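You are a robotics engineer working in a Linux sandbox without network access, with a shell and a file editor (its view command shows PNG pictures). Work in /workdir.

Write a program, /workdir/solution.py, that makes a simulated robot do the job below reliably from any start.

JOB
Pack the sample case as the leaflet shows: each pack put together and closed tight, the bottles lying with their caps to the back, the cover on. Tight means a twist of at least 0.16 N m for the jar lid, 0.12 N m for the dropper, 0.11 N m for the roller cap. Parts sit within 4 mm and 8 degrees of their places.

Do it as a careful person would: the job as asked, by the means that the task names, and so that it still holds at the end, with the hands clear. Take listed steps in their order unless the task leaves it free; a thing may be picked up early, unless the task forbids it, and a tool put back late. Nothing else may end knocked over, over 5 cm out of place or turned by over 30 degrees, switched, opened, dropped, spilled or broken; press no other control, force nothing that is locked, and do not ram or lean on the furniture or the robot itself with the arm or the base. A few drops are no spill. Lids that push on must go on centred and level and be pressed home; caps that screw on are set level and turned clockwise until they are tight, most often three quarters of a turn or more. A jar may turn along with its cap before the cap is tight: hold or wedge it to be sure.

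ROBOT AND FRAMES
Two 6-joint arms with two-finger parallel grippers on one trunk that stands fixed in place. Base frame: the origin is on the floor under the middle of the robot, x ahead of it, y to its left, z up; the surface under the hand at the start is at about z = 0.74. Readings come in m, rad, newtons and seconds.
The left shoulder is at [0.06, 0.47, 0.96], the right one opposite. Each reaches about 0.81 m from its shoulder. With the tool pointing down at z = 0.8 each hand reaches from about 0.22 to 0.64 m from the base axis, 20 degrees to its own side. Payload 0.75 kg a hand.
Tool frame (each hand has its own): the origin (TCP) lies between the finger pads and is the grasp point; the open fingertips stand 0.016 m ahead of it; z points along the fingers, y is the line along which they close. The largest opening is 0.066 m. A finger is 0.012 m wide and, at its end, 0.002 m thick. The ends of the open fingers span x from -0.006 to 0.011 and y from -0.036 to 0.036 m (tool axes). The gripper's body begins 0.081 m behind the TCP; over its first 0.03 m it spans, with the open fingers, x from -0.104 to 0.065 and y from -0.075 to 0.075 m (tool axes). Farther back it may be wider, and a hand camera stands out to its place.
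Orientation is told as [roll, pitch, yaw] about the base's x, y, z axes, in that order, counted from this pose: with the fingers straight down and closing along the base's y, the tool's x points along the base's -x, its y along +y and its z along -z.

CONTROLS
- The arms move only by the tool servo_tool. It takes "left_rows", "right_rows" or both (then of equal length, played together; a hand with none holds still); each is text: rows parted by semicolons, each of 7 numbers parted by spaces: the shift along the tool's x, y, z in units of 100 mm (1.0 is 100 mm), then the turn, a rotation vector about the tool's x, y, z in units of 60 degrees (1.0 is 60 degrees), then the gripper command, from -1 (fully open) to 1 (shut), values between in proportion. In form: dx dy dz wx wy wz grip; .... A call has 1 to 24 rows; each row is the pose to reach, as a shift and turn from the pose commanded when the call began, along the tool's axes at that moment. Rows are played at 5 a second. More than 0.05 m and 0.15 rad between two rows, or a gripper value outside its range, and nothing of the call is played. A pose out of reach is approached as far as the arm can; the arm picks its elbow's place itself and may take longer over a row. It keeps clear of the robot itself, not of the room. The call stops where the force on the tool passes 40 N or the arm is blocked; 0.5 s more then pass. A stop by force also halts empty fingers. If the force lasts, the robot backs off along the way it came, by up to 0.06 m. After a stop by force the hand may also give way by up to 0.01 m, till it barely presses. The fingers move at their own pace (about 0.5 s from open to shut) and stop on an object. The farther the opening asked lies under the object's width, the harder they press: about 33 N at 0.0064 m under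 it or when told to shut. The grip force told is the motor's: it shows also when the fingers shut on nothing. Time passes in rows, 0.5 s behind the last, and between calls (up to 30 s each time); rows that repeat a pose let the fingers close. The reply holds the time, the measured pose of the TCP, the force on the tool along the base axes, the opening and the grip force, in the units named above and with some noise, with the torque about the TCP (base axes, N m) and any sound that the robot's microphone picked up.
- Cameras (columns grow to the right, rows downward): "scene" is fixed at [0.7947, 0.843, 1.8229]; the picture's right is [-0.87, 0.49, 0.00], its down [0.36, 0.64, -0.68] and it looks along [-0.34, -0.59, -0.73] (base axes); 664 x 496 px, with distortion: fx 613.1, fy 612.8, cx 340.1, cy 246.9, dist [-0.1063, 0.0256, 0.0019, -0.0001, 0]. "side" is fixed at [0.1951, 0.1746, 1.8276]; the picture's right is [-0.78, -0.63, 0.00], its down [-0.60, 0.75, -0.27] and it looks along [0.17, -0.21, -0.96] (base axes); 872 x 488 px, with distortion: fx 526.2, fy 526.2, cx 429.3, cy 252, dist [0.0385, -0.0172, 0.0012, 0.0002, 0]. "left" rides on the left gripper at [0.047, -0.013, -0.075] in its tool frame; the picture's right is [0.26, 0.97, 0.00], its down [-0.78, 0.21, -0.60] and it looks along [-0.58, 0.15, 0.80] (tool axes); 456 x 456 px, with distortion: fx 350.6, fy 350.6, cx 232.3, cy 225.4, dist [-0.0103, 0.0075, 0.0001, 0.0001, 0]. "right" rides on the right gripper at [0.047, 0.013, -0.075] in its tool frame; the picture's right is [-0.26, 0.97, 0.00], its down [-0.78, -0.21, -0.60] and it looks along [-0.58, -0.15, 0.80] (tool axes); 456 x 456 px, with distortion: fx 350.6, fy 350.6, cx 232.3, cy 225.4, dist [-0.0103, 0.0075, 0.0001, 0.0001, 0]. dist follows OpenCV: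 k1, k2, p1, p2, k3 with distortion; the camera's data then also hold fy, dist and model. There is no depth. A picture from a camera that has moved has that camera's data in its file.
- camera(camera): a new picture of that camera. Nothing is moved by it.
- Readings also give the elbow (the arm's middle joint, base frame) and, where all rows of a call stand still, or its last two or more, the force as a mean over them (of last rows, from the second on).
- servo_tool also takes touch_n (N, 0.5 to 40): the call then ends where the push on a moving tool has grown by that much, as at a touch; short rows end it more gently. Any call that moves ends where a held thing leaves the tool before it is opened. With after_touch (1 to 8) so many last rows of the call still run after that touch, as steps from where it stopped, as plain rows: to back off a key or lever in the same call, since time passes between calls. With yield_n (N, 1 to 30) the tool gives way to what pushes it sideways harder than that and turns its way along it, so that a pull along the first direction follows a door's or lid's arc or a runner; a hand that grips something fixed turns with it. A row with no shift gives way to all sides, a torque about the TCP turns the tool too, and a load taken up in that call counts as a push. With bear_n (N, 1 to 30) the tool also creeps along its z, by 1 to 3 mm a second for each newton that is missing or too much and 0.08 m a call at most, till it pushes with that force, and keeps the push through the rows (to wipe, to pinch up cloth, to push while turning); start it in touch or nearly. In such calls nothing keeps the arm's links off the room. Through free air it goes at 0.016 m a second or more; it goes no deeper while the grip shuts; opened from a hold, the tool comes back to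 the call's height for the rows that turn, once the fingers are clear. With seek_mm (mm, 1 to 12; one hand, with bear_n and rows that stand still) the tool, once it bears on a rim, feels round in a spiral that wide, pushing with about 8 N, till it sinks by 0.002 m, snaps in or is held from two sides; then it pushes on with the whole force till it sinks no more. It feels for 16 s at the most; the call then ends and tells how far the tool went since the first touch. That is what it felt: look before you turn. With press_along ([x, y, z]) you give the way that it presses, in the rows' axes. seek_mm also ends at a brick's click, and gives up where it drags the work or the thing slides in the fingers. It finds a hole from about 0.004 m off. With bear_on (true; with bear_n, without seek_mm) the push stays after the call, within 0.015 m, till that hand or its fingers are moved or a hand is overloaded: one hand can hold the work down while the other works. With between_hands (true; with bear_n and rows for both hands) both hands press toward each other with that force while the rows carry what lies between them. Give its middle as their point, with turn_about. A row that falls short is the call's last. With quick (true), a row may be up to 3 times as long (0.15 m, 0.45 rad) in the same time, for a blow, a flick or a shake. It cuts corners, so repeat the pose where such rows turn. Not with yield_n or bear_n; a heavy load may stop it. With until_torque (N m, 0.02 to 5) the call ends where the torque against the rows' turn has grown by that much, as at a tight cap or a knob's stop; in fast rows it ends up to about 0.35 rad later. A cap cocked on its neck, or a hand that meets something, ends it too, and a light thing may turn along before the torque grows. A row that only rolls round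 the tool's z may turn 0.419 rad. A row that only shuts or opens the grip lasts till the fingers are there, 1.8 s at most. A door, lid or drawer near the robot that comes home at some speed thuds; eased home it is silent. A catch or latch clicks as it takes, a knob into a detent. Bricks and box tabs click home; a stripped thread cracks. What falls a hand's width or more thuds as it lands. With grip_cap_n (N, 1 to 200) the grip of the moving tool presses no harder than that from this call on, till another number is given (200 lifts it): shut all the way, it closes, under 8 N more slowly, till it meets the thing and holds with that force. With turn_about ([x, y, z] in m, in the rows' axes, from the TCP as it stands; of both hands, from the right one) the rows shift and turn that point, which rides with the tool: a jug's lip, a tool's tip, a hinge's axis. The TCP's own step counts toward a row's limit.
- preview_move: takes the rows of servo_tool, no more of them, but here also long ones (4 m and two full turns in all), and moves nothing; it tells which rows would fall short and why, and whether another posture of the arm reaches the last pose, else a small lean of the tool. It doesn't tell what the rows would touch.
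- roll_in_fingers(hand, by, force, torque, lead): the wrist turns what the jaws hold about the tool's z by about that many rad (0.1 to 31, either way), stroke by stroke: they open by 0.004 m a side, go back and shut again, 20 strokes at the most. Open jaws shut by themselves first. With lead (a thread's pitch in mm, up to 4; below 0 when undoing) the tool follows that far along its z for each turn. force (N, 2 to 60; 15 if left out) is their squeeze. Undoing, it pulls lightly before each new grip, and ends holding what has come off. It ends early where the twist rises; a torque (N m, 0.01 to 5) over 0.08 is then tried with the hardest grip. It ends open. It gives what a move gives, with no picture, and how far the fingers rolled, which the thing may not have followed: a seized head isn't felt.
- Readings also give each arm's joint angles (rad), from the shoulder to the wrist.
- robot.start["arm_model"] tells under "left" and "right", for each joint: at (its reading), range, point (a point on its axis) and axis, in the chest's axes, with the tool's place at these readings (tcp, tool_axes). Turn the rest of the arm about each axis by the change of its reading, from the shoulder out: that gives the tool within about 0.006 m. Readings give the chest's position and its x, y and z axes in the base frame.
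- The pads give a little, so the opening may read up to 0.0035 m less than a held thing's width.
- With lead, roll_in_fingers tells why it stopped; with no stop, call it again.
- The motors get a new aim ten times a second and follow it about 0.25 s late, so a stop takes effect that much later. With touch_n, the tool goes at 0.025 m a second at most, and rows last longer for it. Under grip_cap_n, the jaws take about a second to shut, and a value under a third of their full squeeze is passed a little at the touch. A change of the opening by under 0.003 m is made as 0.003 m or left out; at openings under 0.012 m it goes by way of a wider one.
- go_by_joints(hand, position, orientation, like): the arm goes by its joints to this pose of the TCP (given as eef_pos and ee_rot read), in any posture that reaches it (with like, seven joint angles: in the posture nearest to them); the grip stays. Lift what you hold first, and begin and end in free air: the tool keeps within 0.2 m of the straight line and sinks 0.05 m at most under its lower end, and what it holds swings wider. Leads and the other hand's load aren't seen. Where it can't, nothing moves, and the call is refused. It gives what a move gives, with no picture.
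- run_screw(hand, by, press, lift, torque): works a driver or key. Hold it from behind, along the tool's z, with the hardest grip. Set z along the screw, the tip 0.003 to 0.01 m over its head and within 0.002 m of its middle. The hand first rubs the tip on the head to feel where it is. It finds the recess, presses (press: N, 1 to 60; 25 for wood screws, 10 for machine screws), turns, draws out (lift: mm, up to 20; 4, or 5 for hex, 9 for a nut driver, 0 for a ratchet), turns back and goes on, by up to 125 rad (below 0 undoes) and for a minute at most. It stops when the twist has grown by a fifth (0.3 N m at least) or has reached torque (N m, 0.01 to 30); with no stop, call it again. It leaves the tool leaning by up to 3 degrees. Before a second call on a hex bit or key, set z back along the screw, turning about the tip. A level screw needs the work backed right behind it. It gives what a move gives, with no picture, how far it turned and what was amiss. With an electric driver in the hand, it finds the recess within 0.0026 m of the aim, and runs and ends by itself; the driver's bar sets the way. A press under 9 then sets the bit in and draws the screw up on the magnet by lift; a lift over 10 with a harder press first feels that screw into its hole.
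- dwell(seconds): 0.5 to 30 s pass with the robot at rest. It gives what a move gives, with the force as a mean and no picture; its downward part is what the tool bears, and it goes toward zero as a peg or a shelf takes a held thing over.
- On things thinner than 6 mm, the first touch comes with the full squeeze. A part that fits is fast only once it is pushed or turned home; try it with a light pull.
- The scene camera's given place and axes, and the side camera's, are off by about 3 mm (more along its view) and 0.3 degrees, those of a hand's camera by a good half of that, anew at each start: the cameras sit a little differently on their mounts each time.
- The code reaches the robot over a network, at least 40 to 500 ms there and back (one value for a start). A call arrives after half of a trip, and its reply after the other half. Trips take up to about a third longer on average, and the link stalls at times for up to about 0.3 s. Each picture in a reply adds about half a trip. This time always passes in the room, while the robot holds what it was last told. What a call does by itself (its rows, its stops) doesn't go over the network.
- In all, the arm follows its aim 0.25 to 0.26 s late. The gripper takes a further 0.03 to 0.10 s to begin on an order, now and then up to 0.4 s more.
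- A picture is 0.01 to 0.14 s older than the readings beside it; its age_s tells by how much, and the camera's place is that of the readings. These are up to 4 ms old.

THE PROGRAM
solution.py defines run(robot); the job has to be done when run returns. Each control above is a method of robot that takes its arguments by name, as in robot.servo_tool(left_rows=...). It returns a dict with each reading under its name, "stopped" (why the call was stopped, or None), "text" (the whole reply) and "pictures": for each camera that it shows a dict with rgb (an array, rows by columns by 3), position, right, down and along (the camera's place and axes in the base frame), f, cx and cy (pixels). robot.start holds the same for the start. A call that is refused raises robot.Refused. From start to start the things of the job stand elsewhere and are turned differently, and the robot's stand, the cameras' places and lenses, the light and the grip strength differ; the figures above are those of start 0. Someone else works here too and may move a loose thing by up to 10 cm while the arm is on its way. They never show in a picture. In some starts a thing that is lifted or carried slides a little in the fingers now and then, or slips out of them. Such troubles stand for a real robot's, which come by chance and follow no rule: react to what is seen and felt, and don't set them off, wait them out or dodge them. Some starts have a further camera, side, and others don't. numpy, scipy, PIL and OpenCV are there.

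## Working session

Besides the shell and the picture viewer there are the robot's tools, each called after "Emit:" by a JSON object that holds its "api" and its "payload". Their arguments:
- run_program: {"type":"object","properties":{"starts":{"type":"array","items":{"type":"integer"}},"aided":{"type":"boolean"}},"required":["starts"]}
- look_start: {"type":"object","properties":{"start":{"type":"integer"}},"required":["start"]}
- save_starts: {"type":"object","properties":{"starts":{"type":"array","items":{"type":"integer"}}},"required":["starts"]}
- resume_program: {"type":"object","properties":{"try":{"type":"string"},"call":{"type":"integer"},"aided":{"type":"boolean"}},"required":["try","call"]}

Start 0 reads:
time_s: 0.0
left_eef_pos: [0.3499, 0.0518, 0.9652]
left_ee_rot: [0.01, 0.008, -0.002]
left_force: [-0.3, -0.3, 0.0]
left_wrist_torque: [0.03, 0.0, 0.04]
left_opening: 0.0661
left_grip_force: 0.0
left_joint angles: [0.965, 0.571, 0.0, 1.051, 0.002, 1.534, 0.962]
left_elbow: [0.181, 0.2961, 1.1798]
right_eef_pos: [0.3401, -0.244, 1.0673]
right_ee_rot: [-0.007, 0.007, 0.0]
right_force: [0.0, -0.4, -0.5]
right_wrist_torque: [-0.03, 0.04, -0.01]
right_opening: 0.0661
right_grip_force: 0.0
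right_joint angles: [0.679, 0.009, 0.0, 1.536, 0.0, 1.607, 0.679]
right_elbow: [0.1091, -0.4309, 1.2588]
chest position: [-0.0001, 0.0, 0.9601]
chest axes: [[1.0, 0.0004, 0.0], [-0.0004, 1.0, 0.0], [0.0, 0.0, 1.0]]
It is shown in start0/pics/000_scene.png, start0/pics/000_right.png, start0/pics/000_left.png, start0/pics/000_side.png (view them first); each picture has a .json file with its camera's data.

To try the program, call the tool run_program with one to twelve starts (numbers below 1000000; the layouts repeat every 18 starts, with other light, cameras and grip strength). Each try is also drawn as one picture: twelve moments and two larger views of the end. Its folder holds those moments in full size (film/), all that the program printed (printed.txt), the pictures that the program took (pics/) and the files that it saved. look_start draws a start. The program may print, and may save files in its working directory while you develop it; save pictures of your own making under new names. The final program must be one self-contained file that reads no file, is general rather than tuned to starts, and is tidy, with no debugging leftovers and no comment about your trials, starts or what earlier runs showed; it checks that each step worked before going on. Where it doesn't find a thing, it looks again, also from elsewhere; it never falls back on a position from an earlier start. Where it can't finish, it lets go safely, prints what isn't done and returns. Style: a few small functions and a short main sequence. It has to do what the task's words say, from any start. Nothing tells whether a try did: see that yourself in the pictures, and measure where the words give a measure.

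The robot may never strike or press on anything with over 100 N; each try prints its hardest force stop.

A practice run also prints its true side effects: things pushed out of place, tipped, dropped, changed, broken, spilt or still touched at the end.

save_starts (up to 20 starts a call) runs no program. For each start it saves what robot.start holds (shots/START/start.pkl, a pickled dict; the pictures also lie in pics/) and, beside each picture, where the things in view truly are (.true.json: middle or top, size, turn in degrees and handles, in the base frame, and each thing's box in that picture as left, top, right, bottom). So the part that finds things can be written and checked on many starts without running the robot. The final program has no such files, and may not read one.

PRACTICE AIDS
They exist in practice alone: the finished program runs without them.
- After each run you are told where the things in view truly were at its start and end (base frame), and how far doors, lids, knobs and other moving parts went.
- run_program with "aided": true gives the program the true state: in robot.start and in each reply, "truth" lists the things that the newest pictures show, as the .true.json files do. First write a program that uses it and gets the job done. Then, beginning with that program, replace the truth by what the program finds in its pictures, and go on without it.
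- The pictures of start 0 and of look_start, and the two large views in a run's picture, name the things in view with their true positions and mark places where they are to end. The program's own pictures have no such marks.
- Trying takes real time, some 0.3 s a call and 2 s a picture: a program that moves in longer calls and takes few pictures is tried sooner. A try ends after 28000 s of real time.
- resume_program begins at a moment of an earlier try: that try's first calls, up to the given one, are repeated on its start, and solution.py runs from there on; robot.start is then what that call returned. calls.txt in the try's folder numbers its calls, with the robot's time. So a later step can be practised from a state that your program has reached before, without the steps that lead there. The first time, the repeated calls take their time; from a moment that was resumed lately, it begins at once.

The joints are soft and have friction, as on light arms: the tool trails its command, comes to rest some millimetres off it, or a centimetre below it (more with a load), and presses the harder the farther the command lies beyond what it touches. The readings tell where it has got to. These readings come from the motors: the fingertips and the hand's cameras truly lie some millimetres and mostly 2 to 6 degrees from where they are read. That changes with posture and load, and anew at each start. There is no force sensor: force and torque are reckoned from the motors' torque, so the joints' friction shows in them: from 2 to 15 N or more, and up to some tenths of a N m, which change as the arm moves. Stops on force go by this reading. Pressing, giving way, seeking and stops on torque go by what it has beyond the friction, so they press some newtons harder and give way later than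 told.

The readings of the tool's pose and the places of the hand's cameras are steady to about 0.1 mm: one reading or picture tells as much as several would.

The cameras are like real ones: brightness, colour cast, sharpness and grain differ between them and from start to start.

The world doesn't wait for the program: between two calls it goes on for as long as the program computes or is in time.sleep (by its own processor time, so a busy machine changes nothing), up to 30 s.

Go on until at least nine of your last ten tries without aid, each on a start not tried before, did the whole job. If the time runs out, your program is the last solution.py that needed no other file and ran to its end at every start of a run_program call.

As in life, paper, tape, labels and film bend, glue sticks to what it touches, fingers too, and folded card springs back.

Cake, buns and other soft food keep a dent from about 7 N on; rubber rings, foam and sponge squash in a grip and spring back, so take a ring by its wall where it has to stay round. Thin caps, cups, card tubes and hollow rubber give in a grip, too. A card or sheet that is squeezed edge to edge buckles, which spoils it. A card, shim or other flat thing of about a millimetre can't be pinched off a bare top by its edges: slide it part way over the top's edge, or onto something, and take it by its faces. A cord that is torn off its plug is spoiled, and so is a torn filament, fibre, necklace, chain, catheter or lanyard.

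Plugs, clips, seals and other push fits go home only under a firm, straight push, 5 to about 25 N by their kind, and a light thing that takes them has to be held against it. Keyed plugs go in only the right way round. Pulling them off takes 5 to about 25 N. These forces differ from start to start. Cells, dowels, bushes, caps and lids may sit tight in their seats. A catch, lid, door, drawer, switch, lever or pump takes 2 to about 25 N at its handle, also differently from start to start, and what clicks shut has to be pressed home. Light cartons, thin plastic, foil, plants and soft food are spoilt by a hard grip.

```bash
cd /workdir; ls -laR . | head -60; nproc; free -g; python3 -c "import numpy, scipy, cv2, PIL, sys; print(sys.version, numpy.__version__, scipy.__version__, cv2.__version__, PIL.__version__)"
```

```text
.:
total 16
drwxr-xr-x  4 agent agent 4096 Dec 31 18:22 .
drwxr-xr-x 22 root  root  4096 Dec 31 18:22 ..
drwxr-xr-x  2 agent agent 4096 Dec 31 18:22 pics
drwxr-xr-x  3 agent agent 4096 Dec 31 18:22 start0

./pics:
total 8
drwxr-xr-x 2 agent agent 4096 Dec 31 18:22 .
drwxr-xr-x 4 agent agent 4096 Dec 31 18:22 ..

./start0:
total 12
drwxr-xr-x 3 agent agent 4096 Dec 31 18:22 .
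drwxr-xr-x 4 agent agent 4096 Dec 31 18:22 ..
drwxr-xr-x 2 agent agent 4096 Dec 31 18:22 pics

./start0/pics:
total 1520
drwxr-xr-x 2 agent agent   4096 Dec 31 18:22 .
drwxr-xr-x 3 agent agent   4096 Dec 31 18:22 ..
-rw-r--r-- 1 agent agent    274 Jan  1  1970 000_left.json
-rw-r--r-- 1 agent agent 256213 Jan  1  1970 000_left.png
-rw-r--r-- 1 agent agent    278 Jan  1  1970 000_right.json
-rw-r--r-- 1 agent agent 256419 Jan  1  1970 000_right.png
-rw-r--r-- 1 agent agent    275 Jan  1  1970 000_scene.json
-rw-r--r-- 1 agent agent 449020 Jan  1  1970 000_scene.png
-rw-r--r-- 1 agent agent    277 Jan  1  1970 000_side.json
-rw-r--r-- 1 agent agent 564310 Jan  1  1970 000_side.png
2
               total        used        free      shared  buff/cache   available
Mem:               3           0           3           0           0           3
Swap:              0           0           0
3.13.15 (main, Aug  5 2026, 12:25:43) [GCC 15.3.0] 2.3.5 1.16.1 4.12.0 12.3.0
```

View /workdir/start0/pics/000_scene.png

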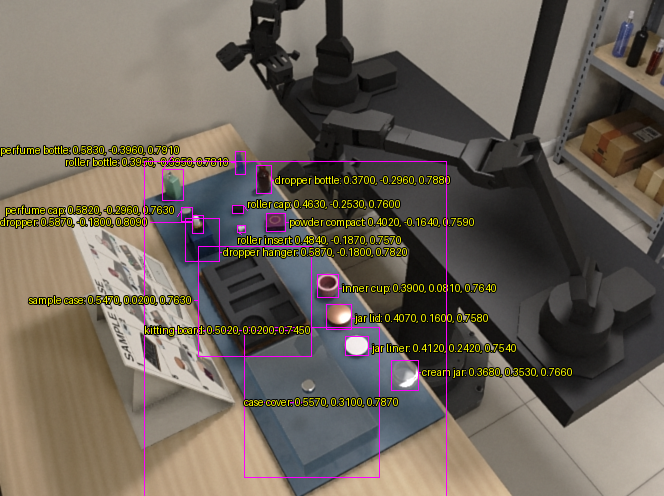

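View /workdir/start0/pics/000_side.png

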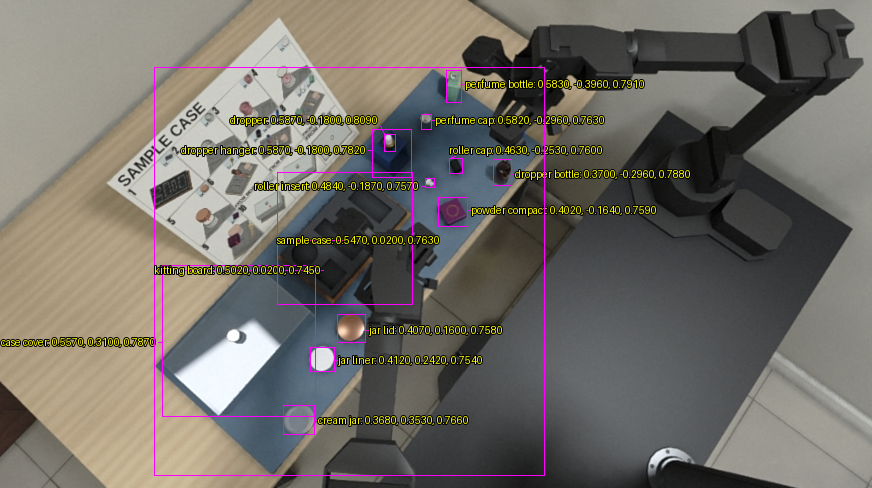

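View /workdir/start0/pics/000_left.png

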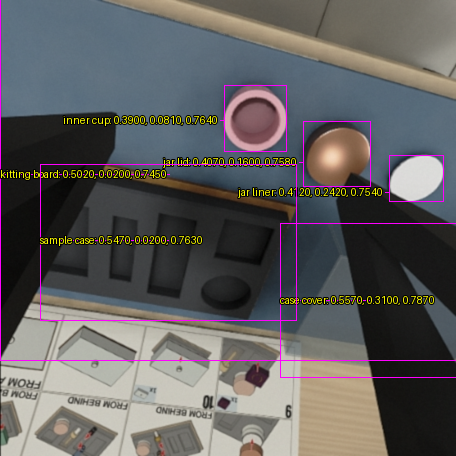

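View /workdir/start0/pics/000_right.png

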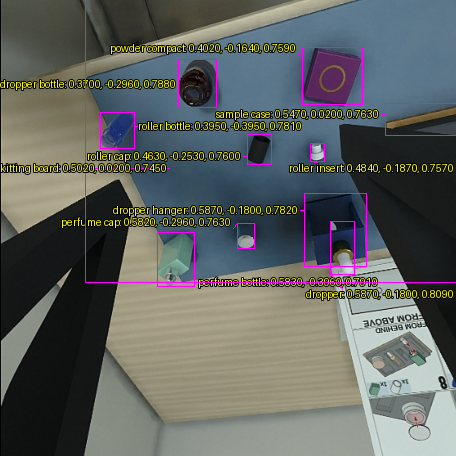

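Emit:
{"api": "save_starts", "payload": {"starts": [0,1,2,3,4,5,6,7,8,9,10,11,12,13,14,15,16,17]}}

```text
shots/0: start.pkl, pics/000_scene.true.json, pics/000_right.true.json, pics/000_left.true.json, pics/000_side.true.json
shots/1: start.pkl, pics/000_scene.true.json, pics/000_right.true.json, pics/000_left.true.json, pics/000_side.true.json
shots/2: start.pkl, pics/000_scene.true.json, pics/000_right.true.json, pics/000_left.true.json, pics/000_side.true.json
shots/3: start.pkl, pics/000_scene.true.json, pics/000_right.true.json, pics/000_left.true.json, pics/000_side.true.json
shots/4: start.pkl, pics/000_scene.true.json, pics/000_right.true.json, pics/000_left.true.json, pics/000_side.true.json
shots/5: start.pkl, pics/000_scene.true.json, pics/000_right.true.json, pics/000_left.true.json, pics/000_side.true.json
shots/6: start.pkl, pics/000_scene.true.json, pics/000_right.true.json, pics/000_left.true.json, pics/000_side.true.json
shots/7: start.pkl, pics/000_scene.true.json, pics/000_right.true.json, pics/000_left.true.json, pics/000_side.true.json
shots/8: start.pkl, pics/000_scene.true.json, pics/000_right.true.json, pics/000_left.true.json, pics/000_side.true.json
shots/9: start.pkl, pics/000_scene.true.json, pics/000_right.true.json, pics/000_left.true.json, pics/000_side.true.json
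shots/10: start.pkl, pics/000_scene.true.json, pics/000_right.true.json, pics/000_left.true.json, pics/000_side.true.json
shots/11: start.pkl, pics/000_scene.true.json, pics/000_right.true.json, pics/000_left.true.json, pics/000_side.true.json
shots/12: start.pkl, pics/000_scene.true.json, pics/000_right.true.json, pics/000_left.true.json, pics/000_side.true.json
shots/13: start.pkl, pics/000_scene.true.json, pics/000_right.true.json, pics/000_left.true.json, pics/000_side.true.json
shots/14: start.pkl, pics/000_scene.true.json, pics/000_right.true.json, pics/000_left.true.json, pics/000_side.true.json
shots/15: start.pkl, pics/000_scene.true.json, pics/000_right.true.json, pics/000_left.true.json, pics/000_side.true.json
shots/16: start.pkl, pics/000_scene.true.json, pics/000_right.true.json, pics/000_left.true.json, pics/000_side.true.json
shots/17: start.pkl, pics/000_scene.true.json, pics/000_right.true.json, pics/000_left.true.json, pics/000_side.true.json
```

```bash
cd /workdir; cat start0/pics/*.json; ls -R shots | head -40; ls pics | head
```

```text
{"position": [0.3029, 0.0382, 1.0406], "right": [-0.2545, 0.967, 0.012], "down": [0.7821, 0.1986, 0.5906], "along": [0.5687, 0.1598, -0.8069], "f": 350.6, "cx": 232.3, "cy": 225.4, "fy": 350.6, "dist": [-0.0103, 0.0075, 0.0001, 0.0001, 0], "model": "radial", "age_s": 0.027}{"position": [0.293, -0.2309, 1.1441], "right": [0.2558, 0.9667, -0.0102], "down": [0.7813, -0.2004, 0.5911], "along": [0.5693, -0.1592, -0.8066], "f": 350.6, "cx": 232.3, "cy": 225.4, "fy": 350.6, "dist": [-0.0103, 0.0075, 0.0001, 0.0001, 0], "model": "radial", "age_s": 0.025}{"position": [0.7947, 0.843, 1.8229], "right": [-0.8696, 0.4937, 0.0], "down": [0.362, 0.6376, -0.6801], "along": [-0.3358, -0.5914, -0.7331], "f": 613.1, "cx": 340.1, "cy":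 246.9, "fy": 612.8, "dist": [-0.1063, 0.0256, 0.0019, -0.0001, 0], "model": "radial", "age_s": 0.115}{"position": [0.1951, 0.1746, 1.8276], "right": [-0.7788, -0.6273, 0.0], "down": [-0.6038, 0.7496, -0.2712], "along": [0.1701, -0.2112, -0.9625], "f": 526.2, "cx": 429.3, "cy": 252.0, "fy": 526.2, "dist": [0.0385, -0.0172, 0.0012, 0.0002, 0], "model": "radial", "age_s": 0.102}shots:
0
1
10
11
12
13
14
15
16
17
2
3
4
5
6
7
8
9

shots/0:
pics
start.pkl

shots/0/pics:
000_left.json
000_left.png
000_left.true.json
000_right.json
000_right.png
000_right.true.json
000_scene.json
000_scene.png
000_scene.true.json
000_side.json
000_side.png
000_side.true.json

shots/1:
pics
```

```bash
cd /workdir; cat shots/0/pics/000_scene.true.json; echo; python3 -c "
import pickle
d=pickle.load(open('shots/0/start.pkl','rb'))
for k,v in d.items():
    if k=='pictures':
        for c,p in v.items(): print(c,{a:(b.shape if hasattr(b,'shape') and b.ndim>1 else b) for a,b in p.items()})
    else: print(k,v)
"; ls pics | head -100
```

```text
{"time_s": 0.0, "things": [{"name": "cream jar", "centre": [0.368, 0.353, 0.766], "size": [0.051, 0.051, 0.032], "yaw": -46.0, "tilt": 0, "foot_top_z": [0.75, 0.782], "box": [391, 360, 418, 390]}, {"name": "inner cup", "centre": [0.39, 0.081, 0.764], "size": [0.046, 0.046, 0.028], "yaw": 134.0, "tilt": 0, "foot_top_z": [0.75, 0.778], "box": [317, 274, 338, 297]}, {"name": "jar liner", "centre": [0.412, 0.242, 0.754], "size": [0.046, 0.046, 0.008], "yaw": -90.0, "tilt": 0, "foot_top_z": [0.75, 0.758], "box": [345, 336, 368, 355]}, {"name": "dropper bottle", "centre": [0.37, -0.296, 0.788], "size": [0.032, 0.032, 0.076], "yaw": -54.0, "tilt": 0, "foot_top_z": [0.75, 0.826], "box": [256, 165, 271, 193]}, {"name": "roller bottle", "centre": [0.395, -0.395, 0.781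], "size": [0.02, 0.02, 0.063], "yaw": 110.0, "tilt": 0, "foot_top_z": [0.75, 0.813], "box": [235, 151, 245, 174]}, {"name": "perfume bottle", "centre": [0.583, -0.396, 0.791], "size": [0.04, 0.024, 0.082], "yaw": -65.0, "tilt": 0, "foot_top_z": [0.75, 0.832], "box": [162, 169, 183, 200]}, {"name": "powder compact", "centre": [0.402, -0.164, 0.759], "size": [0.046, 0.046, 0.018], "yaw": 66.0, "tilt": 0, "foot_top_z": [0.75, 0.768], "box": [266, 213, 285, 231]}, {"name": "case cover", "centre": [0.557, 0.31, 0.787], "size": [0.248, 0.152, 0.074], "yaw": -90.0, "tilt": 0, "foot_top_z": [0.75, 0.824], "box": [244, 327, 379, 477]}, {"name": "jar lid", "centre": [0.407, 0.16, 0.758], "size": [0.053, 0.053, 0.017], "yaw": -90.0, "tilt": 0, "foot_top_z": [0.75, 0.767], "box": [326, 304, 351, 329]}, {"name": "dropper", "centre": [0.587, -0.18, 0.809], "size": [0.023, 0.023, 0.094], "yaw": -90.0, "tilt": 0, "foot_top_z": [0.762, 0.856], "box": [192, 215, 203, 233]}, {"name": "roller insert", "centre": [0.484, -0.187, 0.757], "size": [0.015, 0.015, 0.02], "yaw": -180.0, "tilt": 90, "foot_top_z": [0.75, 0.765], "box": [237, 225, 245, 232]}, {"name": "roller cap", "centre": [0.463, -0.253, 0.76], "size": [0.02, 0.02, 0.027], "yaw": 151.0, "tilt": 90, "foot_top_z": [0.75, 0.77], "box": [232, 205, 243, 213]}, {"name": "perfume cap", "centre": [0.582, -0.296, 0.763], "size": [0.023, 0.023, 0.027], "yaw": 172.0, "tilt": 0, "foot_top_z": [0.75, 0.777], "box": [181, 207, 192, 221]}, {"name": "kitting board", "centre": [0.502, 0.02, 0.745], "size": [0.88, 0.32, 0.01], "yaw": -90.0, "tilt": 0, "foot_top_z": [0.74, 0.75], "box": [144, 161, 446, 498]}, {"name": "sample case", "centre": [0.547, 0.02, 0.763], "size": [0.254, 0.158, 0.026], "yaw": -90.0, "tilt": 0, "foot_top_z": [0.75, 0.776], "box":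 [198, 246, 311, 356]}, {"name": "dropper hanger", "centre": [0.587, -0.18, 0.782], "size": [0.06, 0.064, 0.064], "yaw": -90.0, "tilt": 0, "foot_top_z": [0.75, 0.814], "box": [185, 218, 219, 261]}]}
stopped None
text time_s: 0.0
left_eef_pos: [0.3499, 0.0518, 0.9652]
left_ee_rot: [0.01, 0.008, -0.002]
left_force: [-0.3, -0.3, 0.0]
left_wrist_torque: [0.03, 0.0, 0.04]
left_opening: 0.0661
left_grip_force: 0.0
left_joint angles: [0.965, 0.571, 0.0, 1.051, 0.002, 1.534, 0.962]
left_elbow: [0.181, 0.2961, 1.1798]
right_eef_pos: [0.3401, -0.244, 1.0673]
right_ee_rot: [-0.007, 0.007, 0.0]
right_force: [0.0, -0.4, -0.5]
right_wrist_torque: [-0.03, 0.04, -0.01]
right_opening: 0.0661
right_grip_force: 0.0
right_joint angles: [0.679, 0.009, 0.0, 1.536, 0.0, 1.607, 0.679]
right_elbow: [0.1091, -0.4309, 1.2588]
chest position: [-0.0001, 0.0, 0.9601]
chest axes: [[1.0, 0.0004, 0.0], [-0.0004, 1.0, 0.0], [0.0, 0.0, 1.0]]
time_s 0.0
left_eef_pos [0.3499, 0.0518, 0.9652]
left_ee_rot [0.01, 0.008, -0.002]
left_force [-0.3, -0.3, 0.0]
left_wrist_torque [0.03, 0.0, 0.04]
left_opening 0.0661
left_grip_force 0.0
left_joint angles [0.965, 0.571, 0.0, 1.051, 0.002, 1.534, 0.962]
left_elbow [0.181, 0.2961, 1.1798]
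right_eef_pos [0.3401, -0.244, 1.0673]
right_ee_rot [-0.007, 0.007, 0.0]
right_force [0.0, -0.4, -0.5]
right_wrist_torque [-0.03, 0.04, -0.01]
right_opening 0.0661
right_grip_force 0.0
right_joint angles [0.679, 0.009, 0.0, 1.536, 0.0, 1.607, 0.679]
right_elbow [0.1091, -0.4309, 1.2588]
chest position [-0.0001, 0.0, 0.9601]
chest axes [[1.0, 0.0004, 0.0], [-0.0004, 1.0, 0.0], [0.0, 0.0, 1.0]]
scene {'position': array([0.7947, 0.843 , 1.8229]), 'right': array([-0.8696,  0.4937,  0.    ]), 'down': array([ 0.362 ,  0.6376, -0.6801]), 'along': array([-0.3358, -0.5914, -0.7331]), 'f': 613.1, 'cx': 340.1, 'cy': 246.9, 'fy': 612.8, 'dist': array([-1.063e-01,  2.560e-02,  1.900e-03, -1.000e-04,  0.000e+00]), 'model': 'radial', 'age_s': 0.115, 'rgb': (496, 664, 3)}
right {'position': array([ 0.293 , -0.2309,  1.1441]), 'right': array([ 0.2558,  0.9667, -0.0102]), 'down': array([ 0.7813, -0.2004,  0.5911]), 'along': array([ 0.5693, -0.1592, -0.8066]), 'f': 350.6, 'cx': 232.3, 'cy': 225.4, 'fy': 350.6, 'dist': array([-0.0103,  0.0075,  0.0001,  0.0001,  0.    ]), 'model': 'radial', 'age_s': 0.025, 'rgb': (456, 456, 3)}
left {'position': array([0.3029, 0.0382, 1.0406]), 'right': array([-0.2545,  0.967 ,  0.012 ]), 'down': array([0.7821, 0.1986, 0.5906]), 'along': array([ 0.5687,  0.1598, -0.8069]), 'f': 350.6, 'cx': 232.3, 'cy': 225.4, 'fy': 350.6, 'dist': array([-0.0103,  0.0075,  0.0001,  0.0001,  0.    ]), 'model': 'radial', 'age_s': 0.027, 'rgb': (456, 456, 3)}
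side {'position': array([0.1951, 0.1746, 1.8276]), 'right': array([-0.7788, -0.6273,  0.    ]), 'down': array([-0.6038,  0.7496, -0.2712]), 'along': array([ 0.1701, -0.2112, -0.9625]), 'f': 526.2, 'cx': 429.3, 'cy': 252.0, 'fy': 526.2, 'dist': array([ 0.0385, -0.0172,  0.0012,  0.0002,  0.    ]), 'model': 'radial', 'age_s': 0.102, 'rgb': (488, 872, 3)}
arm_model {'left': {'at': [0.96447, 0.57125, 0.0, 1.05034, 0.0014, 1.53449, 0.96203], 'range': [[-3.05433, 3.05433], [-1.81514, 1.22173], [0.0, 0.0], [0.03491, 3.10669], [-3.05433, 3.05433], [-1.8326, 2.19911], [-3.05433, 3.05433]], 'point': [[0.06, 0.47, -0.048], [0.06, 0.47, 0.0], [0.06, 0.47, 0.0], [0.181, 0.2955, 0.2202], [0.2948, 0.1314, 0.21], [0.3517, 0.0493, 0.2049], [0.3507, 0.0505, 0.1002]], 'axis': [[0.0, 0.0, -1.0], [0.8218, 0.5698, 0.0], [0.0, 0.0, 0.0], [0.8218, 0.5698, 0.0], [-0.5691, 0.8207, 0.0509], [0.8217, 0.5699, -0.0014], [0.0095, -0.0112, 0.9999]], 'slides': [False, False, False, False, False, False, False], 'tcp': [0.3499, 0.0516, 0.0052], 'tool_axes': [[-1.0, 0.0015, 0.0087], [0.0016, 0.9999, 0.0112], [-0.0087, 0.0112, -0.9999]]}, 'right': {'at': [0.67893, 0.00908, 0.0, 1.53624, -0.00017, 1.60727, 0.67823], 'range': [[-3.05433, 3.05433], [-1.81514, 1.22173], [0.0, 0.0], [0.03491, 3.10669], [-3.05433, 3.05433], [-1.8326, 2.19911], [-3.05433, 3.05433]], 'point': [[0.06, -0.47, -0.0481], [0.06, -0.47, 0.0], [0.06, -0.47, 0.0], [0.1084, -0.4309, 0.2995], [0.2641, -0.3054, 0.3046], [0.3419, -0.2426, 0.3071], [0.341, -0.2433, 0.2024]], 'axis': [[0.0, 0.0, 1.0], [-0.6279, 0.7783, 0.0], [0.0, 0.0, 0.0], [-0.6279, 0.7783, 0.0], [0.778, 0.6277, 0.0256], [-0.6279, 0.7783, -0.0001], [-0.0084, -0.007, -0.9999]], 'slides': [False, False, False, False, False, False, False], 'tcp': [0.3402, -0.244, 0.1074], 'tool_axes':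 [[-1.0, 0.0002, 0.0077], [0.0002, 1.0, -0.007], [-0.0077, -0.007, -0.9999]]}}
```

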